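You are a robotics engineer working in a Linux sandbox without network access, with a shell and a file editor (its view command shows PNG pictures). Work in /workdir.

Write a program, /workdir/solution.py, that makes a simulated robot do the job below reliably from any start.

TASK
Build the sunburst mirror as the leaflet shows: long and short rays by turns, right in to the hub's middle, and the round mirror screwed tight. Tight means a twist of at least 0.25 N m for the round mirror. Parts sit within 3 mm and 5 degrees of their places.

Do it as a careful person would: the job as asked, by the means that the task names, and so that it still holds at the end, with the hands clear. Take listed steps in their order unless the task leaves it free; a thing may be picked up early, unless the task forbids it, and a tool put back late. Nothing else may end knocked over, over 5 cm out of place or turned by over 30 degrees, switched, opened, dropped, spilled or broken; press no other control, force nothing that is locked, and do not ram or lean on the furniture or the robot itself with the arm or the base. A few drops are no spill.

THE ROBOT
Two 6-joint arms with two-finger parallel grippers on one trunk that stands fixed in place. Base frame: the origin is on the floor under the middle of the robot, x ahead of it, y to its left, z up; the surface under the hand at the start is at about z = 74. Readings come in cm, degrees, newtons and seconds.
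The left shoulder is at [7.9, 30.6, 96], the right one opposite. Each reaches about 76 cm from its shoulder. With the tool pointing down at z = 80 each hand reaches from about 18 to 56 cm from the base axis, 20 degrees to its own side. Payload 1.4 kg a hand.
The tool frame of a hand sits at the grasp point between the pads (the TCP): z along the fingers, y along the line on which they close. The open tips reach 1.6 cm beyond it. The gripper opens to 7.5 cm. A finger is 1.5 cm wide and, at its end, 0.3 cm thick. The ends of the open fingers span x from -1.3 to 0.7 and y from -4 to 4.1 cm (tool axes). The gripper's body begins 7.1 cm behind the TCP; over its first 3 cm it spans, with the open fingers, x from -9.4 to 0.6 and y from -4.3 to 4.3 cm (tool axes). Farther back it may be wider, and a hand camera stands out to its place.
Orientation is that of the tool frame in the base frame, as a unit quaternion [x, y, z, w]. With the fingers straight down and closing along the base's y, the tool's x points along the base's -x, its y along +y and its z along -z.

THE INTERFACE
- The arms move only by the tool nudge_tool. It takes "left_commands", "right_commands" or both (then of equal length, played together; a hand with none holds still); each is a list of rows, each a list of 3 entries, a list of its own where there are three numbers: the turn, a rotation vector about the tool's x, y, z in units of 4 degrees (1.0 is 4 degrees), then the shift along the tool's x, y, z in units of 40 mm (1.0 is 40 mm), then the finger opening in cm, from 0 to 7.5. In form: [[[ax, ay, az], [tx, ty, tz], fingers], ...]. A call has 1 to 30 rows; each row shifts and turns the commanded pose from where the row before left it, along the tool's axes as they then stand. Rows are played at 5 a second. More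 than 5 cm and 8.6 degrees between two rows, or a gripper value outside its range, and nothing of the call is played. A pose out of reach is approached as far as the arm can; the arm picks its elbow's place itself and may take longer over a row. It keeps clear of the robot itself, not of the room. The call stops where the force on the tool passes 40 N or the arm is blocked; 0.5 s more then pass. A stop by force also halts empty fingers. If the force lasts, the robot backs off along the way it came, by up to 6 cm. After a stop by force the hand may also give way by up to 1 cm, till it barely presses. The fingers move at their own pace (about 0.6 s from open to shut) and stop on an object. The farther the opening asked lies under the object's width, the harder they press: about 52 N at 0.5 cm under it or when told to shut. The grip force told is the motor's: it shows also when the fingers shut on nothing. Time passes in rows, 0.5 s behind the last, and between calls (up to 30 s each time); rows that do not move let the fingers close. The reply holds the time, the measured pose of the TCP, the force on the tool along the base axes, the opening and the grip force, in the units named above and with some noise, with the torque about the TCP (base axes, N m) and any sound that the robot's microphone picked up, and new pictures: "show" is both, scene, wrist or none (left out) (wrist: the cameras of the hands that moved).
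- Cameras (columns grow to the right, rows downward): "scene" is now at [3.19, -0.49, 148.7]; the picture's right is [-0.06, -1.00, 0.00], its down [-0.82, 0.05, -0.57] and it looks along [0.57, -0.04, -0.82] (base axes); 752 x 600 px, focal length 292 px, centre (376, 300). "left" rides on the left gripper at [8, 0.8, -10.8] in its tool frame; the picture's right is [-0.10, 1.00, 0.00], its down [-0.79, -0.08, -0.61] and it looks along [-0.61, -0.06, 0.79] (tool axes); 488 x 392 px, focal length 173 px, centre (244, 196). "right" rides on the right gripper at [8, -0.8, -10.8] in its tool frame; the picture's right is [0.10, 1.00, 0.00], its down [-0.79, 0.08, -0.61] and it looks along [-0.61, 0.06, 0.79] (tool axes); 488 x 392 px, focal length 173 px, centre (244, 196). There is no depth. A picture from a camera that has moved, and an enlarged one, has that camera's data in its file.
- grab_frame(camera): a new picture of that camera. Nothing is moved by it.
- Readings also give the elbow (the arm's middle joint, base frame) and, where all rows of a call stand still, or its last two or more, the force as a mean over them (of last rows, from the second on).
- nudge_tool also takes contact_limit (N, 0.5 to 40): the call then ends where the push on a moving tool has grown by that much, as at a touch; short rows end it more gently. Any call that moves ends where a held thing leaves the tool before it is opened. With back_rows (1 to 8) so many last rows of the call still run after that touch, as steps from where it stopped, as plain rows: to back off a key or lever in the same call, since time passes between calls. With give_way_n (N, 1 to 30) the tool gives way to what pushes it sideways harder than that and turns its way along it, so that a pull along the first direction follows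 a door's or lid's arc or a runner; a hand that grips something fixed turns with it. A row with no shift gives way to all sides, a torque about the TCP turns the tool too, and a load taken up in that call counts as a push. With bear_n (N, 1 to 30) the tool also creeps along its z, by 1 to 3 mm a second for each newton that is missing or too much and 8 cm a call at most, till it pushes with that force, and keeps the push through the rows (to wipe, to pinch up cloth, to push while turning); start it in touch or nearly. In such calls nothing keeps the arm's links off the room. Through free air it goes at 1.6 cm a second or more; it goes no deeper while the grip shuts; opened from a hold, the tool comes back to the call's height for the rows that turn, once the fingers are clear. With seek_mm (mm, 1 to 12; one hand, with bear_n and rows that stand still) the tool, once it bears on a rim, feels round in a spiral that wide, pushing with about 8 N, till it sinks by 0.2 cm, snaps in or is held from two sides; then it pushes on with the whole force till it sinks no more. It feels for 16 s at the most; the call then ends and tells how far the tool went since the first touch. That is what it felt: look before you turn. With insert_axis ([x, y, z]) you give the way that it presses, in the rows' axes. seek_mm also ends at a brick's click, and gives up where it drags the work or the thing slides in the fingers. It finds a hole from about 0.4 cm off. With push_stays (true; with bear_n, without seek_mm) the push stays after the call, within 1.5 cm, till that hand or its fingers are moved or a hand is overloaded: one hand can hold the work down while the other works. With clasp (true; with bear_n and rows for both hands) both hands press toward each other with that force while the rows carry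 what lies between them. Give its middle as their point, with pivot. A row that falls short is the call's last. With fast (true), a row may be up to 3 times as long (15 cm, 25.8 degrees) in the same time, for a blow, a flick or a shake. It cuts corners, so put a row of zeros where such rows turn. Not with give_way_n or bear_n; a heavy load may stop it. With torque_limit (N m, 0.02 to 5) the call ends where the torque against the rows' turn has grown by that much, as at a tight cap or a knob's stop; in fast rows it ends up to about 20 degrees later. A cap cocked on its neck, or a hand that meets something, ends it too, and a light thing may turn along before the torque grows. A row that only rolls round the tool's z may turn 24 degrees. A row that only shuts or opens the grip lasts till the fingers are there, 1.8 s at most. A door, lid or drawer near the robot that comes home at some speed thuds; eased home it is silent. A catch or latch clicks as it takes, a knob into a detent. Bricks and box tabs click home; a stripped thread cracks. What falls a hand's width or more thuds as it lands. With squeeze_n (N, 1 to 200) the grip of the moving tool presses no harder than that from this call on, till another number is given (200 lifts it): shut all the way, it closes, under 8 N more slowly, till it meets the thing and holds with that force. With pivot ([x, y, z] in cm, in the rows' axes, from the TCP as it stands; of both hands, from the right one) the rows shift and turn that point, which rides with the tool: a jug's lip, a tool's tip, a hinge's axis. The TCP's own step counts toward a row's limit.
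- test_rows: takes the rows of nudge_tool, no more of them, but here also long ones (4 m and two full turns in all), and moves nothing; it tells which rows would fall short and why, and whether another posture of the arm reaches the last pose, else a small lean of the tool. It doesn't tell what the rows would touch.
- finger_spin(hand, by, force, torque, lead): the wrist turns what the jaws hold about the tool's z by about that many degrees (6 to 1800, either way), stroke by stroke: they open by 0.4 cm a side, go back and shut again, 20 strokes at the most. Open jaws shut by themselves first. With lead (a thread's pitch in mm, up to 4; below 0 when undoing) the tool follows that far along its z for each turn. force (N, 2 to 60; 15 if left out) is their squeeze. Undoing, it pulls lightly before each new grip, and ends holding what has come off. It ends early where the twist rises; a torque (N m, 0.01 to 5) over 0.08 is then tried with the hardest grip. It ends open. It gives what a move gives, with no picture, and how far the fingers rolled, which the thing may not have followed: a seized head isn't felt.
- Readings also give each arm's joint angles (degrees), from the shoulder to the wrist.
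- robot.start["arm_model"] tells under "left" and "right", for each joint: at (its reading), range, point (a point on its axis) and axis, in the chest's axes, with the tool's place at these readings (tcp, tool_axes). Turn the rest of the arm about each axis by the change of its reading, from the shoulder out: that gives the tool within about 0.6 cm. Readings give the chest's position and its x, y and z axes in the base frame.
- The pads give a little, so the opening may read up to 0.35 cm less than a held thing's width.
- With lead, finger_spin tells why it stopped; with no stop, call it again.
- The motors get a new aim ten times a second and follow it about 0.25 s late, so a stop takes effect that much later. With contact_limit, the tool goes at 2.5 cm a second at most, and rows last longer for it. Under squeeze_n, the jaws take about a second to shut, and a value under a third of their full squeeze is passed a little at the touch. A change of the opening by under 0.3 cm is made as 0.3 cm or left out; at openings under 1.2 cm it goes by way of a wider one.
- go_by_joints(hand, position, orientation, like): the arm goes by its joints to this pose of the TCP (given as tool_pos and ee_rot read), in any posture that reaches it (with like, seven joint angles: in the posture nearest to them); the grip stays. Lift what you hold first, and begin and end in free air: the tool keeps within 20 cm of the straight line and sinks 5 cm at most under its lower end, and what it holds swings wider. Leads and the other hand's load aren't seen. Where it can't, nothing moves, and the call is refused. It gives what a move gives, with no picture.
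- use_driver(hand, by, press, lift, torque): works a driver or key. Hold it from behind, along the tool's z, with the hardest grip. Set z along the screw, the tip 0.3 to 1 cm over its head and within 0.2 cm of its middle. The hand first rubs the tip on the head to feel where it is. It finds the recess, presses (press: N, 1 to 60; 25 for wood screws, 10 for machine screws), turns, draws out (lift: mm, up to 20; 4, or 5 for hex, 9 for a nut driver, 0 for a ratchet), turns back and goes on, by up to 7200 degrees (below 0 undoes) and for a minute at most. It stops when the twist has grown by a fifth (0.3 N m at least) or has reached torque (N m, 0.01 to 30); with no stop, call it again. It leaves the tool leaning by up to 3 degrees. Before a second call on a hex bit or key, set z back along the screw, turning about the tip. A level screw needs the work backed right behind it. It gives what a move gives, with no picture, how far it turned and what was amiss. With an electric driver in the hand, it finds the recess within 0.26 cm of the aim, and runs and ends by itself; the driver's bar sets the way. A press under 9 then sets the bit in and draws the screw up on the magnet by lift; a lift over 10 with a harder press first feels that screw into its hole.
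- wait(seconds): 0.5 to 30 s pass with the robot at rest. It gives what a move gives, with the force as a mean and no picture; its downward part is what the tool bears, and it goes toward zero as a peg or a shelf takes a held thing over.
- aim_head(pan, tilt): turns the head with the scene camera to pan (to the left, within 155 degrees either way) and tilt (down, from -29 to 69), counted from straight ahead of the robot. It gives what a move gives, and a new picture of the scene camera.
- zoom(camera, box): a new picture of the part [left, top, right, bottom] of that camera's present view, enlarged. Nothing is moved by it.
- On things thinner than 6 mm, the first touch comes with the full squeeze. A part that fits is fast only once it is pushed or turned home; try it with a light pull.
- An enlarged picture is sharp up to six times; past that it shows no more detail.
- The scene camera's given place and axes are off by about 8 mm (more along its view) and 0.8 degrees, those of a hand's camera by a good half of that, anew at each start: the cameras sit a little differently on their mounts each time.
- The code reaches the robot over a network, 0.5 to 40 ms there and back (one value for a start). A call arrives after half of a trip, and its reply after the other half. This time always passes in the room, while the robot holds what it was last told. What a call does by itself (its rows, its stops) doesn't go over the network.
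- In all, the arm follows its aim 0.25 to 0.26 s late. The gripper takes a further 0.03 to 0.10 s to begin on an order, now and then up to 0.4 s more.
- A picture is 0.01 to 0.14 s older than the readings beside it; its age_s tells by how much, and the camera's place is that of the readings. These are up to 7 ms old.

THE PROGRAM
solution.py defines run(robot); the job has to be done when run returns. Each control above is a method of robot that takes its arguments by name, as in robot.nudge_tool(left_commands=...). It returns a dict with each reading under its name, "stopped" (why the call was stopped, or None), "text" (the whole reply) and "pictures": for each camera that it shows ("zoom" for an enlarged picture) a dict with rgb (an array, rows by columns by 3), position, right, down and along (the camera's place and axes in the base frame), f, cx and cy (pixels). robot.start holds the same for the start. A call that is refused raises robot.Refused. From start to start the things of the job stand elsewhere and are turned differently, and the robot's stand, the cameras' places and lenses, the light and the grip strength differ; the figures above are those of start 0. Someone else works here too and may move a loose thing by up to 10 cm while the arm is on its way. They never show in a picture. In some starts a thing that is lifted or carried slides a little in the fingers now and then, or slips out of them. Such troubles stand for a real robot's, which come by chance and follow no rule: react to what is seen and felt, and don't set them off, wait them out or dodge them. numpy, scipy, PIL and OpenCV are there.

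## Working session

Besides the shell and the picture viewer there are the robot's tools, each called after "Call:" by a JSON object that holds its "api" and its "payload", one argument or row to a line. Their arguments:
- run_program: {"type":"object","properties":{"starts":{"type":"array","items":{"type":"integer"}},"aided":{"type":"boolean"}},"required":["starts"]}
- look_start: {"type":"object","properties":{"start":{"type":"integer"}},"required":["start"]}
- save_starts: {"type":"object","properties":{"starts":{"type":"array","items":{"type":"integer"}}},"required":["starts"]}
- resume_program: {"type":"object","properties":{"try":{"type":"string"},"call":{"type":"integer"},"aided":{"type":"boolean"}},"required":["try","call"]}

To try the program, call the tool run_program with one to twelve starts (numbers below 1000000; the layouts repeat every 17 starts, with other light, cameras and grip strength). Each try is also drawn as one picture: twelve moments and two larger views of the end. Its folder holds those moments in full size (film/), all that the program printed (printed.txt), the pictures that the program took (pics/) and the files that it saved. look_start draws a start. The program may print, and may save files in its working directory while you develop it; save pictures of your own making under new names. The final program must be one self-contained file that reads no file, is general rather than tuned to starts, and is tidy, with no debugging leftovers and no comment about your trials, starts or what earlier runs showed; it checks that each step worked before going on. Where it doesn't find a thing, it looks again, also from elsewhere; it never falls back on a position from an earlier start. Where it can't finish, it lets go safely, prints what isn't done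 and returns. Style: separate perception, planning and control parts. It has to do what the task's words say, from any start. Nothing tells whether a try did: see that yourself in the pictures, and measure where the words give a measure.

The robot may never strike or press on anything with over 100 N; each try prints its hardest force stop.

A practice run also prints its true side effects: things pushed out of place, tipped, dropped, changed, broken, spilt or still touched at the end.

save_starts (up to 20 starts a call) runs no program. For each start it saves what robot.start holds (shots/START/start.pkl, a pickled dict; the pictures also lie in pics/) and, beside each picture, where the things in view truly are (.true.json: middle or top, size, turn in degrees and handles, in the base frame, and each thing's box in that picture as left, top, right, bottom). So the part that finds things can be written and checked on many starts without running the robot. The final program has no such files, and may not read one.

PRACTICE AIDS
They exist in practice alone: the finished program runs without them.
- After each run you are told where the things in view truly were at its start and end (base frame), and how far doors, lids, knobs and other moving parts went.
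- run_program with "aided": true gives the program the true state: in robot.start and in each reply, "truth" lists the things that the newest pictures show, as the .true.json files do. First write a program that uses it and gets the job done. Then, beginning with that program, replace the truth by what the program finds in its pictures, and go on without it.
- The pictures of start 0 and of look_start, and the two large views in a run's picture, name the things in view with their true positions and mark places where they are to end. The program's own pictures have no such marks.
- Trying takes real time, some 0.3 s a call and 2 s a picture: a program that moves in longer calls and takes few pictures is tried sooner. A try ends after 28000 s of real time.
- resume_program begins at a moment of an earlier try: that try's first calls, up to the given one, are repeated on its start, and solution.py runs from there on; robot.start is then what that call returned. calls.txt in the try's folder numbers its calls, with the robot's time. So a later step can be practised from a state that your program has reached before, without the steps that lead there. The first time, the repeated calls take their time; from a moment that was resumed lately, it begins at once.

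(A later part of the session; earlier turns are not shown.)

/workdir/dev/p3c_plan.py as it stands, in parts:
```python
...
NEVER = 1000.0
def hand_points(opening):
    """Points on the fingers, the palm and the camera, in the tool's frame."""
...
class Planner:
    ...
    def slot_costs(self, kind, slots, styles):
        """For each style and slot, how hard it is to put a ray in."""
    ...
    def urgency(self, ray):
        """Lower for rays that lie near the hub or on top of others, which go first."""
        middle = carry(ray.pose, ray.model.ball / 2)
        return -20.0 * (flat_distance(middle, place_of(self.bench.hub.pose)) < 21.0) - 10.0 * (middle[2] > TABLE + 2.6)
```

```bash
cd /workdir/dev; cat p3c_plan.py p4_ctl.py
```

```text
# ---------------------------------------------------------------------------
# Planning: room on the table, grasps and the order of the work
# ---------------------------------------------------------------------------

LEANS = (0.0, 8.0, 15.0, 21.0, 26.0, 31.0, -10.0, -20.0)
GRIP_ALONG = {"long": (4.8, 4.8), "short": (4.3, 4.7)}
NEVER = 1000.0


def hand_points(opening):
    """Points on the fingers, the palm and the camera, in the tool's frame."""
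    finger = np.concatenate([low + share * (high - low) for low, high in zip(FINGER, FINGER[1:])
                             for share in (0.0, 0.25, 0.5, 0.75)])
    finger = finger + [0.0, opening / 2 + 0.05, 0.0]
    palm = [[x, y, -7.1] for x in np.linspace(-9.4, 0.6, 6) for y in np.linspace(-4.5, 4.5, 5)]
    rails = [[x, y, z] for x in (-9.0, -4.5, 0.0) for y in (-6.0, 6.0) for z in (-9.5, -16.0)]
    camera = [[x, y, z] for x, z in ((6.4, -9.4), (8.1, -10.7), (9.8, -12.0), (8.0, -15.0)) for y in (-3.0, 0.0, 3.0)]
    return np.concatenate([finger, finger * [1, -1, 1], palm, rails, camera])


class Relief:
    """The heights of the ground and of the parts on it."""

    def __init__(self, ground, parts, margin=0.0):
        discs = [(*place[:2], place[2] + rise, radius) for part in parts for place, (radius, rise)
                 in zip(carry(part.pose, part.model.bulk[:, :3]), part.model.bulk[:, 3:])]
        heights = np.zeros_like(ground)
        for disc in sorted(discs, key=lambda disc: disc[2]):
            paint(heights, disc[:2], disc[3], disc[2])
        self.heights = grown(np.maximum(heights, ground), margin)

    def clearance(self, points):
        return float((points[:, 2] - lookup(self.heights, points)).min())


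def upright(ray):
    """The ray's pose without its roll."""
    return shift(*place_of(ray)) @ turn(z=yaw_of(ray)) @ turn(y=-math.degrees(math.asin(ray[2, 0])))


def ray_hold(kind, reverse, lean, depth=0.5):
    """The tool's pose in the frame of a held ray. Unless reversed, the camera faces the blunt end."""
    return (shift(GRIP_ALONG[kind][reverse], 0.0, -depth) @ turn(z=180.0 * reverse) @ DOWN
            @ turn(y=-lean) @ shift(*-PINCH))


def plate_hold(sense, lean):
    """The tool's pose in the frame of the plate, with one finger inside its rim."""
    return shift(6.1, 0.0, 0.6) @ turn(z=90.0 * sense) @ DOWN @ turn(y=-lean) @ shift(*-PINCH)


MIRROR_HOLD = shift(z=0.45) @ DOWN @ shift(z=-FINGER_END)


def posture(side, point, local, pitch, tilt, roll):
    """The tool's pose with these wrist angles that brings its local point to the given point."""
    swing = bearing(point - arm_root(side))
    for _ in range(6):
        axes = turn(z=swing) @ turn(y=pitch - 90.0) @ turn(z=tilt) @ turn(x=roll) @ HAND
        axes[:3, 3] = 0.0
        pose = shift(*point) @ axes @ inverse(shift(*local))
        swing = bearing(place_of(pose @ HAND_BACK) - arm_root(side))
    return pose


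def raised(joints, rise, farthest=60.0):
    """The joints with the wrist so much higher, and drawn in as far as that takes."""
    polar = to_polar(joints)
    polar[1:3] = min(polar[1], farthest), polar[2] + rise
    while rise > 0 and polar[1] > 20.0 and from_polar(polar)[2] < JOINT_LOW[2]:
        polar[1] -= 0.25
    return from_polar(polar)


class Grasp:
    """A way to take a part: the arm, its style of hold, the tool's pose in the part's frame."""

    def __init__(self, side, style, hold, cost, opening, sway=0.0):
        self.side, self.style, self.hold, self.cost, self.opening, self.sway = side, style, hold, cost, opening, sway

    def pose(self, part_pose):
        return part_pose @ turn(x=self.sway) @ self.hold


class Planner:
    """Chooses grasps, places and ways that the arms can reach and that leave the hands room."""

    def __init__(self, calibration, bench):
        self.calibration, self.bench = calibration, bench

    def relief(self, without=(), margin=0.0):
        return Relief(self.bench.ground, [p for p in self.bench.parts() if p not in without], margin)

    def strain(self, side, pose):
        room = joint_room(self.calibration.joints(side, pose))
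        return NEVER if room < 2.0 else 0.2 * max(0.0, 12.0 - room)

    def route(self, side, start, goal, body, without=()):
        """The lowest way between two postures on which the body's points stay well clear."""
        relief = self.relief(without, 1.5)
        lowest = [carry(self.calibration.tool(side, joints), body)[:, 2].min() for joints in (start, goal)]
        for farthest in (60.0, 45.0, 35.0):
            for level in np.arange(min(lowest), max(*lowest, TABLE + 12.0) + 1.0):
                ends = [raised(joints, max(0.0, level - low), farthest) for joints, low in zip((start, goal), lowest)]
                middle = swing_path(side, *ends, 3.3)
                if all(relief.clearance(carry(self.calibration.tool(side, j), body)) > 1.5 for j in middle):
                    return swing_path(side, start, ends[0], 2.2) + middle + swing_path(side, ends[1], goal, 2.2)
        return None

    def viewpoint(self, side, target, body, roll, distance=19.0, tilt=0.0, steepest=180.0):
        """The most upright pose from which the hand's camera sees the target beyond the fingers."""
        local = place_of(self.calibration.mount(side)) + distance * unit([-0.15, 0.0, 1.0])
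        relief = self.relief(margin=1.0)
        for pitch in np.arange(steepest, 115.0, -5.0):
            pose = posture(side, target, local, pitch, tilt, roll)
            if self.strain(side, pose) < NEVER and relief.clearance(carry(pose, body)) > 1.5:
                return pose
        return None

    def styles(self, part, sides=SIDES):
        near = [side for side in sides if flat_distance(place_of(part.pose), arm_root(side)) < 80.0]
        return list(itertools.product(near, (False, True), LEANS))

    def ray_grasps(self, ray, styles, most_sway):
        """The best grasp in each style that can take the ray where it lies."""
        relief, pose, grasps = self.relief([ray]), upright(ray.pose), []
        if relief.clearance(carry(pose, ray.model.bulk[:, :3])) < -1.0:
            return grasps
        hands = {opening: hand_points(opening) for opening in (3.6, 2.6)}
        sways = [0.0] + [s * a for a in np.arange(7.0, most_sway + 0.1, 7.0) for s in (1, -1)]
        for side, reverse, lean in styles:
            best = Grasp(side, None, None, NEVER, None)
            for sway, depth in itertools.product(sways, (0.5, 0.2, -0.1)):
                cost = 1.5 * reverse + (lean / 18.0) ** 2 + (sway / 10.0) ** 2 + 8.0 * (0.5 - depth) ** 2
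                if cost < best.cost:
                    hold = ray_hold(ray.kind, reverse, lean, depth)
                    tool = pose @ turn(x=sway) @ hold
                    cost += self.strain(side, tool)
                    for opening, hand in hands.items() if cost < best.cost else ():
                        points = np.concatenate([carry(tool @ shift(z=-back), hand) for back in (0.0, 2.0)])
                        if cost + 3.6 - opening < best.cost and relief.clearance(points) > -0.15:
                            best = Grasp(side, (side, reverse, lean), hold, cost + 3.6 - opening, opening, sway)
            if best.cost < NEVER:
                grasps.append(best)
        return grasps

    def slot_costs(self, kind, slots, styles):
        """For each style and slot, how hard it is to put a ray in."""
        relief, hand, costs = self.relief(), hand_points(2.4), {}
        around = self.relief([self.bench.hub], 0.5)
        for slot in slots:
            pose = self.bench.hub.pose @ slot_pose(slot)
            free = around.clearance(carry(pose @ shift(0.3, 0.0, 0.3), RAYS[kind].hull[8:])) > 0.0
            for style in styles:
                tool = pose @ shift(0.4, 0.0, 0.2) @ ray_hold(kind, *style[1:])
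                cost = self.strain(style[0], shift(z=1.5) @ tool)
                clear = free and cost < NEVER and relief.clearance(carry(tool, hand)) > 0.0
                costs[style, slot] = cost if clear else NEVER
        return costs

    def next_ray(self, kind, most_sway=21.0):
        """The ray to put in next, with its grasp and slot; None if none can go in as it lies."""
        rays = [part for part in self.bench.loose if part.kind == kind]
        grasps = [self.ray_grasps(ray, self.styles(ray), most_sway) for ray in rays]
        styles = {grasp.style for found in grasps for grasp in found}
        best = (math.inf, None)
        for slots in self.bench.slot_choices(kind) if styles else ():
            costs = self.slot_costs(kind, slots, styles)
            options = [[min(((g.cost + costs[g.style, slot], g) for g in found), key=lambda o: o[0], default=(NEVER, None))
                        for slot in slots] for found in grasps]
            table = np.array([[min(cost, NEVER) for cost, _ in row] for row in options])
            rows, columns = linear_sum_assignment(table)
            pairs = [(r, c) for r, c in zip(rows, columns) if table[r, c] < NEVER]
            if pairs and table[rows, columns].sum() < best[0]:
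                r, c = min(pairs, key=lambda pair: self.urgency(rays[pair[0]]) + table[pair])
                best = (table[rows, columns].sum(), (rays[r], options[r][c][1], slots[c]))
        return best[1]

    def best_yaw(self, side, place, hold, opening, without=()):
        """The cost and the yaw of a round part at this place that suit the hold best."""
        relief, hand, options = self.relief(without, 0.5), hand_points(opening), [(NEVER, 0.0)]
        for yaw in range(0, 360, 10):
            tool = shift(*place) @ turn(z=yaw) @ hold
            joints = self.calibration.joints(side, tool)
            if self.strain(side, tool) < NEVER and relief.clearance(carry(tool, hand)) > 0.0:
                options.append((self.strain(side, shift(z=2.0) @ tool) + to_polar(joints)[1] / 20.0 + abs(joints[5]) / 100.0, yaw))
        return min(options)

    def urgency(self, ray):
        """Lower for rays that lie near the hub or on top of others, which go first."""
        middle = carry(ray.pose, ray.model.ball / 2)
        return -20.0 * (flat_distance(middle, place_of(self.bench.hub.pose)) < 21.0) - 10.0 * (middle[2] > TABLE + 2.6)


# ---------------------------------------------------------------------------
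# Control: the arms and the cameras
# ---------------------------------------------------------------------------

FRICTION = {"drag": ([0.27, 0.8, 0.8, 0.5, 0.6, 0.6], [0.27, 1.5, 0.8, 0.5, 0.6, 0.6]),
            "stick": ([0.5, 1.3, 1.1, 0.65, 0.65, 0.7], [0.55, 2.25, 1.05, 0.5, 0.6, 0.7]),
            "gain": ([0.55, 0.75, 0.5, 0.38, 0.35, 0.33], [0.45, 0.45, 0.5, 0.42, 0.35, 0.33])}
TAP_SCATTER = np.array([0.07, 0.16, 0.2, 0.09, 0.06, 0.05])
JOINT_SETS = [np.array([code >> j & 1 for j in range(6)], bool) for code in range(1, 64)]
SHOULDER = np.eye(6)[1]
COARSE = np.array([0.12, 0.12, 0.12, 1.2, 1.2, 1.2])


class Blocked(Exception):
    """A move was stopped or can't be made."""


class Link:
    """Passes calls on to the robot and keeps the newest readings."""

    def __init__(self, robot):
        self.robot = robot
        self.reply = robot.start
        self.lenses = robot.start["pictures"]
        self.calls = 0  #dbg

    def call(self, name, **arguments):
        reply = getattr(self.robot, name)(**arguments)
        self.calls += 1  #dbg
        if "left_tool_pos" in reply:
            self.reply = reply
        return reply

    def box_round(self, camera, pose, points):
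        """The part of the camera's view, at this pose, that shows the points."""
        whole = View(self.lenses[camera], pose)
        pixels = np.clip(whole.project(points), 0.0, whole.size)
        size = whole.size * np.clip((np.ptp(pixels, axis=0) / whole.size).max(), 1.0 / 6.0, 1.0)
        corner = np.clip((pixels.min(0) + pixels.max(0) - size) / 2, 0.0, whole.size - size)
        return np.r_[corner, corner + size].tolist()

    def picture(self, camera, box=None):
        reply = self.call("zoom", camera=camera, box=box) if box else self.call("grab_frame", camera=camera)
        TRUTH[:] = reply.get("truth") or []  #dbg
        return reply["pictures"]["zoom" if box else camera]


def friction(name, joints):
    """A figure of each joint's friction, which changes from the folded to the stretched arm."""
    folded, stretched = np.array(FRICTION[name])
    return folded + (stretched - folded) * np.clip(to_polar(joints)[1] / 25.0 - 1.0, 0.0, 1.0)


def choose_taps(error, slope):
    """The joint steps that best take away the error, allowing for how each joint scatters."""
    best, steps = error @ error, np.zeros(6)
    for chosen in JOINT_SETS:
        part = slope[:, chosen]
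        effect = (part ** 2).sum(0)
        move = -np.linalg.solve(part.T @ part + np.diag(0.03 * effect), part.T @ error)
        left = error + part @ move
        cost = left @ left + 0.4 * effect @ (TAP_SCATTER[chosen] ** 2 + (0.15 * move) ** 2)
        if cost < best:
            best, steps = cost, np.zeros(6)
            steps[chosen] = move
    return steps


class Arm:
    """One arm. Its joints stick, so moves lead them and short taps settle them.

    joints and aim are in the terms of the readings; poses are true ones.
    """

    def __init__(self, link, side, calibration):
        self.link, self.side, self.calibration = link, side, calibration
        self.opening = 7.5
        self.resume()

    def resume(self):
        """Takes up control where the robot has set the aim by itself."""
        self.joints = read_joints(self.side, self.link.reply)
        self.aim = self.joints.copy()
        self.bias = np.zeros(6)

    @property
    def pose(self):
        return self.calibration.tool(self.side, self.joints)

    @property
    def width(self):
        return self.link.reply[self.side + "_width"]

    def solve(self, pose):
        return self.calibration.joints(self.side, pose)

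    def reaches(self, pose, room=0.0):
        return joint_room(self.solve(pose)) >= room

    def rows_to(self, aims):
        """Rows for nudge_tool that lead through these aims, each with the aim that it ends at."""
        rows, last, ahead = [], self.aim, list(aims)
        while ahead:
            step = twist(inverse(tool_pose(self.side, last)) @ tool_pose(self.side, ahead[0]))
            if norm(step[:3]) > 4.9 or norm(step[3:]) > 8.4:
                ahead.insert(0, (last + ahead[0]) / 2)
                continue
            last = ahead.pop(0)
            rows.append(([(step[3:] / 4.0).tolist(), (step[:3] / 4.0).tolist(), float(self.opening)], last))
        return rows

    def play(self, aims, **options):
        rows = self.rows_to(aims)
        for first in range(0, len(rows), 30):
            part = rows[first:first + 30]
            reply = self.link.call("nudge_tool", **{self.side + "_commands": [row for row, _ in part]}, **options)
            self.joints, self.aim = read_joints(self.side, reply), part[-1][1]
            if reply["stopped"]:
                note("STOP", self.side, reply["stopped"], reply[self.side + "_force"])  #dbg
                self.resume()
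                raise Blocked(reply["stopped"])

    def follow(self, path):
        """Goes through these joints, leading each joint by its friction."""
        start = mark = self.joints
        way, aims = np.zeros(6), []
        for joints in path:
            moved = np.abs(joints - mark) > 0.1
            way, mark = np.where(moved, np.sign(joints - mark), way), np.where(moved, joints, mark)
            aims.append(joints + self.bias + way * friction("drag", joints))
        self.play(aims + aims[-1:])
        LOG.append(dict(tag="follow", side=self.side, q0=start, goal=path[-1], q=self.joints, way=way, bias=self.bias.copy()))  #dbg
        if np.abs(path[-1] - start).max() > 6.0 and np.abs(path[-1] - self.joints).max() < 1.5:
            self.bias += 0.15 * (path[-1] - self.joints) * (np.abs(path[-1] - start) > 1.0)

    def swing(self, joints, pace=3.3):
        self.follow(swing_path(self.side, self.joints, joints, pace))

    def glide(self, pose, pace=1.5, pivot=(0.0, 0.0, 0.0)):
        offsets = self.calibration.offsets(self.side)
        path = straight_path(self.side, self.joints + offsets, self.solve(pose) + offsets, pace, pivot)
        self.follow([joints - offsets for joints in path])

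    def arc(self, point):
        """How a point of the tool moves for each degree of the shoulder alone."""
        return carry(self.calibration.tool(self.side, self.joints + SHOULDER), point) - carry(self.pose, point)

    def dip(self, depth, point):
        """Lowers a point of the tool by the shoulder alone: the stuck joints keep it on its arc."""
        goal = self.joints + SHOULDER * depth / -self.arc(point)[2]
        for _ in range(3):
            start = self.joints
            self.follow([start + share * (goal - start) * SHOULDER for share in (0.35, 0.6, 0.8, 1.0)])
            if (goal - self.joints) @ SHOULDER < 0.25 or (self.joints - start) @ SHOULDER < 0.1:
                break

    def settle(self, pose, local, tolerance=COARSE, taps=8):
        """Taps the joints till the frame that rides on the tool at local has the pose."""
        goal = inverse(pose)
        extra, joint = np.zeros((2, 6)), np.arange(6)

        def miss(joints):
            return twist(goal @ self.calibration.tool(self.side, joints) @ local) / tolerance

        for _ in range(taps):
            error, slope = slopes(miss, self.joints)
            steps = np.clip(choose_taps(error, slope), -0.7, 0.7)
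            if np.abs(error).max() < 1.0 or not steps.any():
                break
            way, start = np.sign(steps), self.joints
            stick, gain = friction("stick", start), friction("gain", start)
            lead = way * (stick + extra[(way > 0) * 1, joint]) + steps / gain
            self.play([start + self.bias + lead, start + self.bias + steps])
            short = way * (steps - (self.joints - start))
            LOG.append(dict(tag="tap", side=self.side, q0=start, steps=steps, q=self.joints, lead=lead, bias=self.bias.copy(), n=_))  #dbg
            extra[(way > 0) * 1, joint] += np.clip(0.6 * short / gain, -0.4, 0.5)
        LOG.append(dict(tag="settle", n=_, err=miss(self.joints) * tolerance, tol=tolerance))  #dbg

    def grip(self, opening, **options):
        """Eases the joints, then opens or shuts the fingers."""
        self.play([self.joints + self.bias])
        self.opening = opening
        self.play([self.aim], **options)

    def look(self, points=None, box=None):
        """A new picture of the hand's camera, enlarged round the points, with the hand masked."""
        if points is not None:
            box = self.link.box_round(self.side, self.calibration.camera(self.side, self.joints), points)
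        picture = self.link.picture(self.side, box)
        self.joints = read_joints(self.side, self.link.reply)
        view = View(picture, self.calibration.camera(self.side, self.joints))
        view.mask = hand_mask(view, self.pose, self.width)
        keep_view(self, view, picture)  #dbg
        return view
```

```bash
cd /workdir/dev; cat p5_job.py e9lib.py e9.py e10.py x_dbg.py build.sh
```

```text
# ---------------------------------------------------------------------------
# Control: the steps of the job
# ---------------------------------------------------------------------------

SLOT_DEPTH = TOOTH_TOP - SLOT_FLOOR
ENTRY = SLOT_DEPTH - 0.1


class Lost(Exception):
    """A part isn't where it was expected."""


class Hands:
    """Both arms, one at work at a time, and the moves that all steps share."""

    def __init__(self, robot):
        self.link = Link(robot)
        CTX['link'] = self.link  #dbg
        self.calibration = Calibration({
            side: inverse(tool_pose(side, read_joints(side, robot.start))) @ camera_pose(robot.start["pictures"][side])
            for side in SIDES})
        self.arms = {side: Arm(self.link, side, self.calibration) for side in SIDES}
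        self.bench = Bench()
        self.planner = Planner(self.calibration, self.bench)
        self.load = None

    @staticmethod
    def rest(side):
        return arm_joints(side, shift(14.0, 57.0 * SIDES[side], 100.0) @ turn(z=75.0 * SIDES[side]) @ DOWN)

    def park(self, arm):
        if np.abs(arm.joints - self.rest(arm.side)).max() > 5.0:
            self.go(arm, self.rest(arm.side))

    def take_arm(self, side):
        for other in self.arms.values():
            if other.side != side:
                self.park(other)
        return self.arms[side]

    def body(self, arm):
        """Points on the hand and on what it holds."""
        held = [carry(self.load.pose, self.load.model.hull)] if self.load else []
        return np.concatenate([hand_points(arm.opening)] + held)

    def go(self, arm, joints):
        path = self.planner.route(arm.side, arm.joints, joints, self.body(arm))
        if path is None:
            raise Blocked("no free way")
        arm.follow(path)

    def travel(self, arm, pose):
        joints = arm.solve(pose)
        if joint_room(joints) < -8.0:
            raise Blocked("out of reach")
        self.go(arm, joints)

    def face(self, arm, target, roll):
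        """Brings the hand's camera over the target, with about this roll of the wrist."""
        roll = float(np.clip(roll, -100.0, 100.0))
        for distance, share in itertools.product((18.0, 22.0, 27.0), (1.0, 0.6, 0.0)):
            pose = self.planner.viewpoint(arm.side, target, self.body(arm), roll * share, distance)
            if pose is not None:
                return self.travel(arm, pose)
        raise Blocked("no place to look from")

    def back_off(self, arm, distance):
        """Draws the hand back along its fingers."""
        arm.glide(arm.pose @ shift(z=-distance), 1.5)

    def check_load(self, arm, least):
        if arm.width < least:
            self.load = None
            raise Lost("a part slipped from the fingers")


class RayWork:
    """Picks up rays and puts them into their slots."""

    def __init__(self, hands):
        self.hands, self.bench, self.planner = hands, hands.bench, hands.planner

    def pick(self, ray, grasp):
        arm = self.hands.take_arm(grasp.side)
        for _ in range(3):
            arm.opening = grasp.opening
            self.hands.travel(arm, grasp.pose(upright(ray.pose)) @ shift(z=-4.0))
            fit = locate_ray(arm.look(outline_points(ray, 1.5)), ray)
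            note("ray", grasp.style, grasp.sway, grasp.opening, twist(inverse(ray.pose) @ fit.pose), fit.support, fit.count)  #dbg
            if fit.support < 0.6 or fit.count < 25:
                raise Lost("a ray isn't where it was seen")
            moved, ray.pose = norm(twist(inverse(ray.pose) @ fit.pose)[:3]), fit.pose
            if moved < 1.2:
                break
        pose = grasp.pose(upright(ray.pose))
        arm.glide(pose, 1.0)
        arm.settle(pose @ shift(*PINCH), shift(*PINCH))
        arm.grip(0.0)
        note("  width", arm.width, twist(inverse(pose) @ arm.pose))  #dbg
        self.bench.loose.remove(ray)
        slid = twist(grasp.hold @ inverse(arm.pose) @ ray.pose)[:3] * [1, 0, 1]
        self.hands.load = Part(ray.kind, inverse(grasp.hold) @ shift(*slid))
        self.hands.check_load(arm, 0.8)
        arm.glide(shift(z=2.0) @ arm.pose, 1.0)
        return arm

    def sight(self, arm, seat, slot, held, blind):
        """Finds the held ray and the hub in one picture, and gives the hub's pose."""
        load = self.hands.load
        self.hands.check_load(arm, 0.8)
        near = carry(seat @ turn(z=slot * SLOT_STEP), ring(7.5 if blind else 6.0, 1.0, 8) + [1.5, 0.0, 0.0])
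        view = arm.look(np.concatenate([near, outline_points(Part(load.kind, arm.pose @ held), 0.8)]))
        ray = locate_held_ray(view, load.kind, arm.pose, held)
        hub = (follow_hub if blind else locate_hub)(view, seat, self.bench.filled, shadow_of(load.model, ray.pose))
        note("   held", twist(inverse(held) @ inverse(arm.pose) @ ray.pose), ray.support, ray.count, "hub", twist(inverse(seat) @ hub.pose), hub.support, hub.count)  #dbg
        if hub.support < 0.5 or hub.count < 15 or ray.support < 0.5:
            raise Lost("the hub or the held ray isn't seen")
        load.pose = inverse(arm.pose) @ ray.pose
        return hub.pose

    def insert(self, arm, slot):
        """Lines the ray up over its slot, lowers it short of the middle, then pushes it in."""
        load, hub = self.hands.load, self.bench.hub
        held, seat, blind = load.pose, hub.pose, load.pose[0, 0] > 0

        def goal(gap, rise):
            return seat @ slot_pose(slot) @ shift(gap, 0.0, rise) @ inverse(load.pose)

        if blind:
            self.hands.face(arm, place_of(seat), arm.solve(goal(0.0, 0.0))[5])
        else:
            self.hands.travel(arm, goal(0.45, SLOT_DEPTH + 1.5))
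        seat = self.sight(arm, seat, slot, held, False)
        held, hub.pose = load.pose, on_table(seat)
        if blind:
            self.hands.travel(arm, goal(0.45, SLOT_DEPTH + 1.5))
        for _ in range(12):
            place, end = seat @ slot_pose(slot), carry(load.pose, [1.2, 0.0, 0.0])
            off = twist(inverse(place) @ arm.pose @ load.pose)
            if off[2] < SLOT_DEPTH - 0.35:
                break
            slant = arm.arc(end) @ place[:3, :3]
            slant /= slant[2]
            entry = off[:3] - slant * (off[2] - ENTRY)
            note("     off", off, entry)  #dbg
            if off[2] < ENTRY + 0.6 and abs(entry[1] + 1.3 * sind(off[5])) < 0.08 and abs(off[5]) < 1.5 and 0.25 < entry[0] < 0.8:
                arm.dip(off[2] - 0.15, end)
            else:
                pose = shift(*place[:3, :3] @ slant * 0.3) @ goal(0.5, ENTRY)
                if off[2] > ENTRY + 0.9:
                    arm.glide(shift(z=0.1) @ pose, 0.8)
                arm.settle(pose @ load.pose @ shift(1.2), load.pose @ shift(1.2), [0.15, 0.04, 0.12, 1.2, 1.0, 0.7])
            seat = self.sight(arm, seat, slot, held, blind)
        else:
            raise Blocked("a ray won't go into its slot")
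        for beyond in (0.3, 0.45):
            note("     in", off)  #dbg
            arm.glide(goal(-beyond, 0.1), 0.3)
            off = twist(inverse(seat @ slot_pose(slot)) @ arm.pose @ load.pose)
            if off[0] < 0.22:
                break
        note("     end", off)  #dbg
        arm.grip(2.2)
        self.hands.load = None
        self.bench.filled[slot] = load.kind
        self.hands.back_off(arm, 3.0)

    def check(self, arm, slot):
        """Looks whether the ray sits in its slot."""
        hub, kind = self.bench.hub, self.bench.filled[slot]
        self.hands.face(arm, place_of(hub.pose @ slot_pose(slot)), arm.joints[5])
        view = arm.look(np.concatenate([outline_points(hub, 0.5), outline_points(Part(kind, hub.pose @ slot_pose(slot)), 1.0)]))
        seat = locate_hub(view, hub.pose, self.bench.filled)
        hub.pose = on_table(seat.pose)
        ray = locate_seated_ray(view, seat.pose, slot, kind)
        note("   check", seat.support, twist(inverse(seat.pose @ slot_pose(slot)) @ ray.pose), ray.support, ray.count)  #dbg




class DiscWork:
    """Puts the plate and the mirror on the stud."""

    def __init__(self, hands):
        self.hands, self.bench, self.planner = hands, hands.bench, hands.planner

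    def pick(self, part, side, hold, opening, least):
        arm = self.hands.take_arm(side)
        yaw = self.planner.best_yaw(side, place_of(part.pose), hold, opening, [part])[1]
        for _ in range(3):
            arm.opening = opening
            self.hands.travel(arm, shift(z=4.0) @ shift(*place_of(part.pose)) @ turn(z=yaw) @ hold)
            fit = locate_disc(arm.look(outline_points(part, 1.5)), part)
            note(part.kind, yaw, twist(inverse(part.pose) @ fit.pose), fit.support, fit.count)  #dbg
            if fit.support < 0.5 or fit.count < 25:
                raise Lost(f"the {part.kind} isn't where it was seen")
            moved, part.pose = flat_distance(place_of(part.pose), place_of(fit.pose)), shift(*place_of(fit.pose))
            if moved < 0.6:
                break
        pose = part.pose @ turn(z=yaw) @ hold
        arm.glide(pose, 1.0)
        arm.settle(pose @ shift(*PINCH), shift(*PINCH), COARSE * 0.7)
        arm.grip(0.0)
        note("  width", arm.width, twist(inverse(pose) @ arm.pose))  #dbg
        self.bench.loose.remove(part)
        self.hands.load = Part(part.kind, inverse(hold))
        self.hands.check_load(arm, least)
        arm.glide(shift(z=2.5) @ arm.pose, 1.0)
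        return arm

    def sight(self, arm, seat, held, blind):
        load = self.hands.load
        view = arm.look(np.concatenate([carry(seat, ring(11.0, 1.8, 12)), outline_points(Part(load.kind, arm.pose @ held), 0.8)]))
        disc = locate_held_disc(view, load.model, arm.pose, held)
        covers = [shadow_of(load.model, disc.pose)] + [shadow_of(p.model, seat @ shift(z=PLATE_SEAT)) for p in self.bench.stacked]
        hub = (follow_hub if blind else locate_hub)(view, seat, self.bench.filled, lambda p, e: np.any([c(p, e) for c in covers], 0))
        note("   held", twist(inverse(held) @ inverse(arm.pose) @ disc.pose), disc.support, disc.count, "hub", twist(inverse(seat) @ hub.pose), hub.support, hub.count)  #dbg
        load.pose = inverse(arm.pose) @ disc.pose
        return hub.pose

    def thread(self, arm, hold):
        """Lines the held part up over the stud and lowers it till the stud is in its hole."""
        load, seat = self.hands.load, self.bench.hub.pose
        yaw = self.planner.best_yaw(arm.side, carry(seat, [0, 0, STUD_TOP]), hold, arm.width)[1]

        def goal(height):
            return seat @ shift(z=height) @ turn(z=yaw - yaw_of(seat)) @ inverse(load.pose)

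        self.hands.travel(arm, goal(STUD_TOP + 1.5))
        held = load.pose
        seat = self.sight(arm, seat, held, False)
        for _ in range(12):
            end = place_of(load.pose)
            off = carry(inverse(seat) @ arm.pose, end) - [0.0, 0.0, STUD_TOP]
            slant = arm.arc(end) @ seat[:3, :3]
            slant /= slant[2]
            entry = off - slant * (off[2] + 0.1)
            note("     off", off, entry, tilt_of(inverse(seat) @ arm.pose @ load.pose))  #dbg
            if off[2] < -0.25:
                break
            if off[2] < 0.5 and norm(entry[:2]) < 0.1:
                arm.dip(off[2] + 0.5, end)
            else:
                pose = shift(*seat[:3, :3] @ slant * 0.35) @ goal(STUD_TOP - 0.1)
                if off[2] > 0.9:
                    arm.glide(shift(z=0.1) @ pose, 0.8)
                arm.settle(pose @ load.pose, load.pose, [0.05, 0.05, 0.12, 1.0, 1.0, 3.0])
            seat = self.sight(arm, seat, held, True)
        else:
            raise Blocked(f"the {load.kind} won't go over the stud")
        return seat, goal
def calibrate(H,arm,n=8):
    cal=H.calibration; views=[]
    for pitch,tilt,roll,far in((175,0,-100,19),(180,15,-55,22),(155,0,-10,19),(180,0,0,17),(180,-15,55,22),(175,0,100,19),(160,-12,75,20),(160,12,-75,20))[:n]:
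        local=place_of(cal.mount(arm.side))+far*np.array([-.15,0,.99])
        for p in range(pitch,120,-6):
            pose=posture(arm.side,place_of(cal.hub()),local,p,tilt,roll)
            if arm.reaches(pose,2): break
        else: continue
        H.travel(arm,pose)
        v=arm.look(box=[122,10,366,206]); f=find_hub(v,cal.hub(),4.0 if not views else 1.5); views.append(v)
        if f is None: note('no hub'); continue
        note('cal',arm.side,p,twist(inverse(cal.hub())@same_slots(f.pose,cal.hub())),f.support,f.count)
        cal.add(arm.side,arm.joints,v,f); cal.solve()
    tips=find_fingertips(views,views[0].pose@inverse(cal.mount(arm.side)),arm.width)
    if tips is not None: cal.tips[arm.side]=(tips,arm.width); cal.solve()
    note('offsets',cal.offsets(arm.side),cal.values[cal.BASES[arm.side]],cal.values[cal.MOUNTS[arm.side]],'hub',twist(cal.hub()),'rms',cal.misfits(cal.values).std())
    H.bench.hub.pose=cal.hub()
def truth_of(name,near=None):
    T=[t for t in TRUTH if name in t['name']]
    if near is not None: T.sort(key=lambda t:flat_distance(t['centre'],near))
    return T[0] if T else None
def tray(t):
    L=RAY_LENGTH[t['name'].split()[0]]; return shift(*t['centre'])@turn(z=t['yaw'])@turn(y=-3.5*(t['centre'][2]!=76))@shift(-L/2)
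def report():
    h=truth_of('hub')
    if h:
        R=[(flat_distance(t['centre'],h['centre'])-RAY_LENGTH[t['name'].split()[0]]/2-BOSS_RADIUS,t['centre'][2],t['tilt'],bearing(np.subtract(t['centre'],h['centre']))) for t in TRUTH if 'ray' in t['name'] and flat_distance(t['centre'],h['centre'])<12]
        note('TRUE hub',h['centre'],h['yaw'],'gaps',' '.join(f'{b:.0f}:{a:.2f}'+(f'/{z}/{t}' if (z,t%90)!=(75.2,0) else '') for a,z,t,b in R))
def move_hub(H,arm,goal):
    hub=H.bench.hub.pose; stud=np.array([.1,0,FINGER_END-1.0]); top=carry(hub,[0,0,STUD_TOP]); best=None
    for roll in range(-110,111,10):
        for pitch in range(180,130,-5):
            a=posture(arm.side,top,stud,pitch,0,roll); b=shift(*goal[:2]-place_of(hub)[:2])@a
            room=min(joint_room(arm.solve(x)) for x in(a,b,shift(z=5)@a,shift(z=5)@b))
            if room>1:
                c=(180-pitch)*(1+abs(sind(roll)))-min(room,15)*.3
                if best is None or c<best[0]: best=(c,a,b,pitch,roll)
                break
    _,a,b=best[:3]; arm.opening=3.0; H.travel(arm,shift(z=3.5)@a)
    f=locate_hub(arm.look(outline_points(H.bench.hub,1)),hub,{}); d=place_of(f.pose)-place_of(hub); a=shift(*d)@a; b=shift(z=d[2])@b
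    arm.glide(a,1.0); arm.settle(a@shift(*stud),shift(*stud)); arm.grip(0.0); note('stud width',arm.width,place_of(arm.pose)-place_of(a)); held=inverse(a)@f.pose
    arm.glide(b,1.5,stud); note('end',place_of(arm.pose)-place_of(b)); arm.grip(3.0); hub=on_table(arm.pose@held); arm.glide(shift(z=4)@arm.pose)
    f=find_hub(arm.look(outline_points(Part('hub',hub),2)),hub,2.0); note('hub after',twist(inverse(hub)@f.pose),f.support); H.bench.hub.pose=on_table(f.pose); H.calibration.begin_spell(H.bench.hub.pose)
def first(robot):
    H=Hands(robot); cal=H.calibration; link=H.link; b=H.bench
    for h,a in H.arms.items(): a.swing(H.rest(h))
    r=link.call('aim_head',pan=0,tilt=58); cal.told['scene']=camera_pose(r['pictures']['scene']); things=r['truth']
    t=[t for t in things if 'hub' in t['name']][0]; b.hub=Part('hub',shift(*t['centre'][:2],74)@turn(z=t['yaw']))
    b.loose=[Part(t['name'].split()[0],tray(t)) for t in things if 'ray' in t['name']]+[Part('plate',shift(*t['centre'][:2],74.8)) for t in things if 'plate' in t['name']]+[Part('mirror',shift(39.6,36.1,74.8))]
    note([t['name'] for t in things if 'ray' not in t['name']])
    v=View(link.picture('scene',link.box_round('scene',cal.camera('scene'),outline_points(b.hub,4))),cal.camera('scene')); f=find_hub(v,b.hub.pose,2.5); cal.begin_spell(same_slots(f.pose,b.hub.pose)); cal.add('scene',None,v,f)
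    arm=H.take_arm('left'); calibrate(H,arm)
    move_hub(H,arm,np.array([40,-4.5])); calibrate(H,arm,4); calibrate(H,H.take_arm('right'))
    checkpoint('hub',H); return H
def run(robot):
    H=restore(robot) or first(robot); W=RayWork(H)
    try:
        for kind in RAYS:
            while (n:=H.planner.next_ray(kind)):
                ray,g,slot=n; note('SLOT',slot,kind); arm=W.pick(ray,g); W.insert(arm,slot); W.check(arm,slot); report()
            checkpoint(kind,H)
        H.park(arm); H.link.picture('scene'); report()
    finally: keep('log',LOG)
def rep2():
    note('TRUE',[(t['name'],t['centre'],t['yaw'],t['tilt']) for t in TRUTH if 'ray' not in t['name'] and 'leaf' not in t['name']]); report()
def scene(H,r=17):
    cal=H.calibration; p=H.link.picture('scene',H.link.box_round('scene',cal.camera('scene'),carry(H.bench.hub.pose,ring(r,1,12)))); keep_view(None,View(p,cal.camera('scene')),p); rep2()
def run(robot):
    H=restore(robot); W=RayWork(H); D=DiscWork(H); b=H.bench
    try:
        arm=H.take_arm('right'); del b.filled[13]; b.loose.append(Part('short',b.hub.pose@slot_pose(13)@shift(.6,0,.25)@turn(x=45)))
        ray,g,slot=H.planner.next_ray('short'); arm=W.pick(ray,g); W.insert(arm,slot); W.check(arm,slot); report(); checkpoint('rays',H)
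        plate=[p for p in b.loose if p.kind=='plate'][0]; hold=plate_hold(1,0)
        arm=D.pick(plate,'right',hold,3.2,.6); seat,goal=D.thread(arm,hold); rep2()
        arm.glide(goal(PLATE_SEAT+.05),.3); seat=D.sight(arm,seat,H.load.pose,True); note('down',twist(inverse(seat)@arm.pose@H.load.pose)); arm.grip(2.6); H.load=None
        b.stacked.append(Part('plate',b.hub.pose@shift(z=PLATE_SEAT))); H.back_off(arm,3); H.face(arm,place_of(b.hub.pose),arm.joints[5]); arm.look(outline_points(b.hub,2)); H.park(arm); scene(H); checkpoint('plate',H)
        m=[p for p in b.loose if p.kind=='mirror'][0]; arm=D.pick(m,'left',MIRROR_HOLD,7.2,4.5); checkpoint('mirror',H); seat,goal=D.thread(arm,MIRROR_HOLD); scene(H); checkpoint('on',H)
    finally: keep('log',LOG)
import pickle, base64, zlib
np.set_printoptions(precision=2,suppress=True,linewidth=220)
LOG=[]; TRUTH=[]; NOTES=[]; VIEWS=[]; CTX={}
def note(*a):
    l=CTX.get('link'); NOTES.append((f"[{l.calls} {l.reply['time_s']:.0f}s v{len(VIEWS)-1}] " if l else '')+' '.join(f'{x:.2f}' if isinstance(x,float) else str(x) for x in a))
    open('notes.txt','a').write(NOTES[-1]+'\n')
def keep(name,obj): pickle.dump(obj,open(name+'.pkl','wb'))
def keep_view(arm,view,picture):
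    d=dict(f=view.f,cx=picture['cx'],cy=picture['cy'],pose=view.pose,truth=list(TRUTH),jpg=cv2.imencode('.png',view.rgb[...,::-1])[1])
    if arm is not None: d.update(side=arm.side,q=arm.joints,tool=arm.pose,w=arm.width)
    view.rec=d; keep(f'v{len(VIEWS):03d}',d); VIEWS.append(1)
def checkpoint(name,obj):
    l=CTX['link']; r,p=l.robot,l.reply; l.robot=l.reply=None; keep('cp_'+name,obj); l.robot,l.reply=r,p; note('checkpoint',name)
import sys, types
__name__='sol'; sys.modules['sol']=types.ModuleType('sol'); sys.modules['sol'].__getattr__=lambda n,g=globals(): g[n] if n in g else (_ for _ in ()).throw(AttributeError(n))
CP=None
def restore(robot):
    if CP is None: return None
    obj,n=pickle.loads(zlib.decompress(base64.b64decode(CP))),0
    link=obj[0] if isinstance(obj,tuple) else obj.link; link.robot=robot; link.reply=robot.start; CTX['link']=link; return obj
#!/bin/bash
# [CP=run/cp_name] build.sh tail.py  -> dev solution
cd /workdir/dev; cat p1_base.py x_dbg.py $(ls p[2-9]*.py | grep -v "${SKIP:-zzzz}") "$@" > ../solution.py
[ -n "$CP" ] && python -c "
import zlib,base64;print('CP=%r'%base64.b64encode(zlib.compress(open('/workdir/runs/$CP.pkl','rb').read())).decode())" >> ../solution.py
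python -m py_compile ../solution.py
```

View /workdir/start0/pics/000_scene.png

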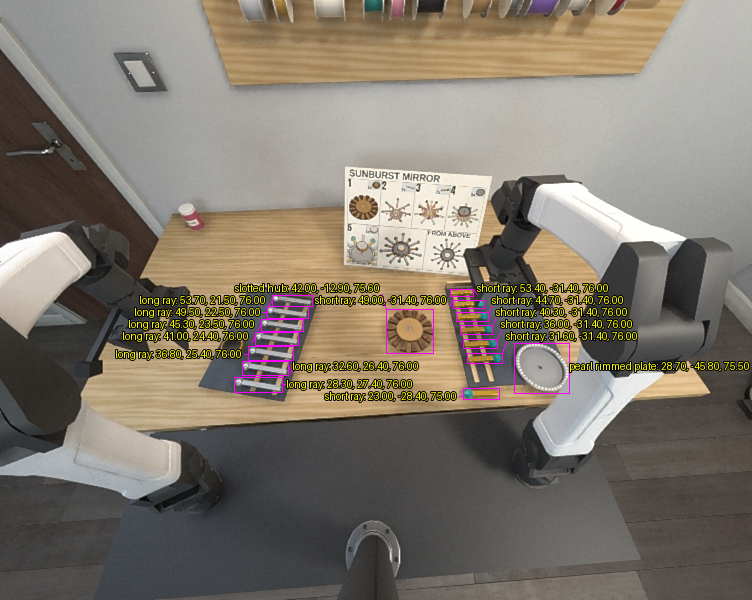

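```bash
cd /workdir; ls runs/019_start0 | grep -v '^v' ; ls runs/020_start0; cat dev/dbg.py dev/v.py dev/env.py dev/mont.py; tail -5 runs/019_start0/notes.txt
```

```text
calls.txt
cp_long.pkl
cp_short.pkl
film
film.png
log.pkl
notes.txt
pics
printed.txt
solution.py
calls.txt
film
film.png
log.pkl
pics
printed.txt
solution.py
import pickle, glob
np.set_printoptions(precision=2,suppress=True,linewidth=200)
def picpose(p):
    T=np.eye(4); T[:3,:3]=Rotation.from_matrix(np.array([p['right'],p['down'],p['along']]).T).as_matrix(); T[:3,3]=p['position']; return T
def loadpk(n): return pickle.load(open(sorted(glob.glob('/workdir/runs/'+n+'.pkl'))[0],'rb'))
def loadv(n):
    p=loadpk(n); v=View(p,picpose(p)); v.pic=p; return v
def overlay(view,items,name=None,s=2,hidden=None):
    im=cv2.resize(view.rgb,None,fx=s,fy=s,interpolation=cv2.INTER_CUBIC); C=[(0,255,0),(255,0,255),(0,120,255),(255,0,0)]
    for k,(m,T) in enumerate(items):
        P=carry(T,m.edges(carry(inverse(T),view.eye))[:,:3])
        if hidden is not None: P=P[~hidden(P,view.eye)]
        for u in view.project(P):
            if abs(u).max()<3000: cv2.circle(im,tuple(np.round((u*s-.5)*16).astype(int).tolist()),16,C[k%4],-1,cv2.LINE_AA,4)
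    if name: cv2.imwrite(name,im[...,::-1])
    return im
def rv_(run,n):
    d=loadpk(f'{run}/v{n:03d}'); d['rgb']=cv2.imdecode(d['jpg'],1)[...,::-1].copy(); v=View(d,d['pose']); v.rec=d
    if 'tool' in d: v.mask=hand_mask(v,d['tool'],d['w'])
    return v
def show(ims,cols=3,name='/tmp/a.png',s=1.0):
    h=max(i.shape[0] for i in ims); w=max(i.shape[1] for i in ims); W=np.zeros((h*((len(ims)+cols-1)//cols),w*min(cols,len(ims)),3),np.uint8)
    for k,i in enumerate(ims): W[k//cols*h:k//cols*h+i.shape[0],k%cols*w:k%cols*w+i.shape[1]]=i
    if s!=1: W=cv2.resize(W,None,fx=s,fy=s,interpolation=cv2.INTER_AREA)
    cv2.imwrite(name,W[...,::-1])
import sys
exec(open('/workdir/dev/env.py').read())
show([rv_(sys.argv[1],int(n)).rgb for n in sys.argv[3:]],3 if len(sys.argv)<10 else 4,s=float(sys.argv[2]))
for f in ('p1_base','p2_fit','p2b_hand','p2c_bench','p2d_track','p3_kin','p3b_calib','p3c_plan','dbg'): exec(open(f'/workdir/dev/{f}.py').read())
import sys
from PIL import Image
def mont(out,files,cols,scale=1.0):
    ims=[Image.open(f).convert('RGB') for f in files]
    ims=[i.resize((int(i.width*scale),int(i.height*scale)),Image.LANCZOS) if scale!=1 else i for i in ims]
    w=max(i.width for i in ims);h=max(i.height for i in ims)
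    W=Image.new('RGB',(w*cols,h*((len(ims)+cols-1)//cols)))
    for k,i in enumerate(ims): W.paste(i,((k%cols)*w,(k//cols)*h))
    W.save(out)
if __name__=='__main__':
    mont('/tmp/a.png',sys.argv[3:],int(sys.argv[1]),float(sys.argv[2]))
[480 638s v105]      end [ 0.17  0.02  0.29 -0.48 -1.04 -0.55]
[485 644s v106]    check 0.83 [-0.02  0.01 -0.01 -0.03  0.02  0.11] 0.84 34
[485 644s v106] TRUE hub [39.7, -6.0, 75.6] 120.00 gaps 68:0.02 146:0.01 -136:0.07 -61:-0.05 120:-0.00 94:0.73/75.4/45 172:-0.01 -9:0.00 16:0.00 43:-0.06 -85:0.13 -163:0.06 -35:-0.05 -112:-0.03
[485 644s v106] checkpoint short
[488 651s v106] TRUE hub [39.7, -6.0, 75.6] 120.00 gaps 68:0.02 146:0.01 -136:0.07 -61:-0.05 120:-0.00 94:0.73/75.4/45 172:-0.01 -9:0.00 16:0.00 43:-0.06 -85:0.13 -163:0.06 -35:-0.05 -112:-0.03
```

```bash
cd /workdir/dev; python - <<'E'
s=open('p3c_plan.py').read()
s=s.replace('''    def slot_costs(self, kind, slots, styles):
        """For each style and slot, how hard it is to put a ray in."""
        relief, hand, costs = self.relief(), hand_points(2.4), {}
        around = self.relief([self.bench.hub], 0.5)
''','''    def slot_costs(self, kind, slots, styles, without):
        """For each style and slot, how hard it is to put a ray in."""
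        relief, hand, costs = self.relief(without), hand_points(2.4), {}
        around = self.relief([self.bench.hub, *without], 0.5)
''')
s=s.replace('''            costs = self.slot_costs(kind, slots, styles)
''','''            costs = self.slot_costs(kind, slots, styles, rays)
''')
s=s.replace('''            pairs = [(r, c) for r, c in zip(rows, columns) if table[r, c] < NEVER]
            if pairs and table[rows, columns].sum() < best[0]:
                r, c = min(pairs, key=lambda pair: self.urgency(rays[pair[0]]) + table[pair])
                best = (table[rows, columns].sum(), (rays[r], options[r][c][1], slots[c]))
''','''            pairs = [(r, c) for r, c in zip(rows, columns) if table[r, c] < NEVER]
            for r, c in sorted(pairs, key=lambda pair: self.urgency(rays[pair[0]]) + table[pair]):
                grasp, total = options[r][c][1], table[rows, columns].sum()
                if total < best[0] and min(self.slot_costs(kind, [slots[c]], [grasp.style], [rays[r]]).values()) < NEVER:
                    best = (total, (rays[r], grasp, slots[c]))
''')
open('p3c_plan.py','w').write(s)
E
CP=019_start0/cp_short ./build.sh e9lib.py e10.py
```

```text
(no output)
```

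Call:
{"api": "resume_program", "payload": {
  "try": "019_start0",
  "call": 485,
  "aided": true
}}

```text
start 0: the program crashed; ended at 717 s after 50 calls; force stops 0; side effects: none; picture: runs/021_start0/film.png
truly, at the start (base frame, cm): slotted hub middle [42.0, -12.9, 75.6], turned 119.0 degrees; long ray middle [28.3, 27.4, 76.0], turned 77.0 degrees; short ray middle [23.0, -28.4, 75.0], turned 88.0 degrees; long ray middle [32.6, 26.4, 76.0], turned 77.0 degrees; short ray middle [31.6, -31.4, 76.0], turned -90.0 degrees; long ray middle [36.8, 25.4, 76.0], turned 77.0 degrees; short ray middle [36.0, -31.4, 76.0], turned -90.0 degrees; long ray middle [41.0, 24.4, 76.0], turned 77.0 degrees; short ray middle [40.3, -31.4, 76.0], turned -90.0 degrees; long ray middle [45.3, 23.5, 76.0], turned 77.0 degrees; short ray middle [44.7, -31.4, 76.0], turned -90.0 degrees; long ray middle [49.5, 22.5, 76.0], turned 77.0 degrees; short ray middle [49.0, -31.4, 76.0], turned -90.0 degrees; long ray middle [53.7, 21.5, 76.0], turned 77.0 degrees; short ray middle [53.4, -31.4, 76.0], turned -90.0 degrees; pearl rimmed plate middle [28.7, -45.8, 75.5], turned 2.0 degrees
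truly, at the end (base frame, cm): slotted hub middle [39.7, -6.0, 75.6], turned 120.0 degrees; long ray middle [43.4, 3.2, 75.2], turned 67.0 degrees; short ray middle [32.9, -1.4, 75.2], turned 146.0 degrees; long ray middle [32.5, -12.9, 75.2], turned -136.0 degrees; short ray middle [43.7, -13.1, 75.2], turned -61.0 degrees; long ray middle [34.8, 2.6, 75.2], turned 119.0 degrees; short ray middle [39.2, 0.7, 76.3], turned 92.0 degrees; long ray middle [29.9, -4.7, 75.2], turned 173.0 degrees; short ray middle [47.8, -7.3, 75.2], turned -10.0 degrees; long ray middle [49.2, -3.2, 75.2], turned 16.0 degrees; short ray middle [45.7, -0.5, 75.2], turned 43.0 degrees; long ray middle [40.5, -16.0, 75.2], turned -85.0 degrees; short ray middle [31.8, -8.4, 75.2], turned -163.0 degrees; long ray middle [47.8, -11.6, 75.2], turned -35.0 degrees; short ray middle [36.7, -13.6, 75.2], turned -111.0 degrees; pearl rimmed plate middle [39.7, -6.0, 77.3], turned 78.0 degrees
Traceback (most recent call last):
  File "solution.py", line 1608, in run
    m=[p for p in b.loose if p.kind=='mirror'][0]; arm=D.pick(m,'left',MIRROR_HOLD,7.2,4.5); checkpoint('mirror',H); seat,goal=D.thread(arm,MIRROR_HOLD); scene(H); checkpoint('on',H)
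                                                       ~~~~~~^^^^^^^^^^^^^^^^^^^^^^^^^^^^^^
  File "solution.py", line 1496, in pick
    self.hands.check_load(arm, least)
    ~~~~~~~~~~~~~~~~~~~~~^^^^^^^^^^^^
  File "solution.py", line 1363, in check_load
    raise Lost("a part slipped from the fingers")
sol.Lost: a part slipped from the fingers
```

```bash
cd /workdir; cut -c1-200 runs/021_start0/notes.txt; ls runs/021_start0 | grep ^v | tr '\n' ' '
```

```text
[487 646s v0] ray ('right', False, 0.0) 0.00 3.60 [ 0.38 -0.28 -0.24  1.97 -0.04 -1.39] 0.87 92
[492 652s v0]   width 1.56 [-0.05 -0.27 -0.44 -0.4   0.24  0.25]
[495 655s v1]    held [ 0.04 -0.36 -1.03  0.2  -5.76 -0.15] 0.66 44 hub [-0.08 -0.14  0.07  0.15 -0.09 -0.35] 0.80 340
[495 655s v1]      off [ 0.23 -0.01  0.57  0.7  -5.15  0.11] [ 0.29 -0.07  0.74]
[497 657s v2]    held [ 0.73  0.08 -1.11 -0.13 -5.23 -0.44] 0.78 43 hub [-0.03  0.07  0.02  0.27  0.05  0.04] 0.79 332
[497 657s v2]      in [ 0.88  0.25 -0.89  0.9  -9.85 -0.4 ]
[498 662s v2]      end [-0.07 -0.29  0.36 -0.01 -0.73  0.07]
[503 667s v3]    check 0.75 [ 0.15  0.01 -0.   -0.03  0.01  1.28] 0.47 40
[503 667s v3] TRUE hub [39.7, -6.0, 75.6] 120.00 gaps 68:0.02 146:0.01 -136:0.07 -61:-0.05 120:-0.00 94:-1.69/75.9/21 172:-0.01 -9:0.00 16:0.00 43:-0.06 -85:0.13 -163:0.06 -35:-0.05 -112:-0.03
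[503 667s v3] checkpoint rays
[505 673s v4] plate 220 [ 0.09 -0.15 -0.13 -0.57  0.88 -0.  ] 0.78 190
[511 680s v4]   width 1.08 [ 0.13  0.12  0.    0.12 -0.57 -0.1 ]
[514 687s v5]    held [ 0.08  0.61  0.12 -0.4  -0.57 -0.02] 0.74 144 hub [ 0.06  0.18 -0.25 -0.15 -0.09  0.19] 0.88 500
[514 687s v5]      off [ 0.27 -0.93  1.87] [ 0.3  -0.06 -0.1 ] 0.34
[518 691s v6]    held [ 0.08  0.61  0.12 -0.45 -0.56  0.  ] 0.75 155 hub [-0.06 -0.04  0.01  0.04 -0.07 -0.16] 0.85 443
[518 691s v6]      off [ 0.02 -0.07  0.18] [ 0.03  0.07 -0.1 ] 0.60
[520 693s v7]    held [ 0.07  0.61  0.13 -0.51 -0.46  0.  ] 0.76 157 hub [ 0.01 -0.   -0.02  0.01 -0.01 -0.04] 0.88 451
[520 693s v7]      off [ 0.04  0.1  -0.33] [ 0.03 -0.01 -0.1 ] 1.25
[520 693s v7] TRUE [('slotted hub', [39.7, -6.0, 75.6], 120.0, 0), ('pearl rimmed plate', [39.6, -6.0, 77.6], 77.0, 1)]
[520 693s v7] TRUE hub [39.7, -6.0, 75.6] 120.00 gaps 68:0.02 146:0.01 -136:0.07 -61:-0.05 120:-0.00 93:-1.49/76.3/1 172:-0.01 -9:0.00 16:0.00 43:-0.06 -85:0.13 -163:0.06 -35:-0.05 -112:-0.03
[522 695s v8]    held [-0.05 -0.1   0.34 -0.03  3.32  0.15] 0.80 165 hub [ 0.1   0.01 -0.02 -0.02  0.07  0.17] 0.86 432
[522 695s v8] down [   0.03    0.02    2.79    5.66    0.31 -179.43]
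[530 709s v10] TRUE [('slotted hub', [39.7, -6.0, 75.6], 120.0, 0), ('pearl rimmed plate', [39.7, -6.0, 77.3], 78.0, 7)]
[530 709s v10] TRUE hub [39.7, -6.0, 75.6] 120.00 gaps 68:0.02 146:0.01 -136:0.07 -61:-0.05 120:-0.00 94:-1.48/76.3/0 172:-0.01 -9:0.00 16:0.00 43:-0.06 -85:0.13 -163:0.06 -35:-0.05 -112:-0.03
[530 709s v10] checkpoint plate
[532 714s v11] mirror 10 [-0.52 -0.16  1.51  0.59 -0.65 -0.  ] 0.73 44
[535 717s v11]   width 0.00 [ 0.03 -0.02 -0.05  0.13 -0.12 -0.14]
v000.pkl v001.pkl v002.pkl v003.pkl v004.pkl v005.pkl v006.pkl v007.pkl v008.pkl v009.pkl v010.pkl v011.pkl 
```

```bash
cd /workdir/dev; python v.py 021_start0 0.85 0 1 2 3 4 5 7 9 11
```

```text
(no output)
```

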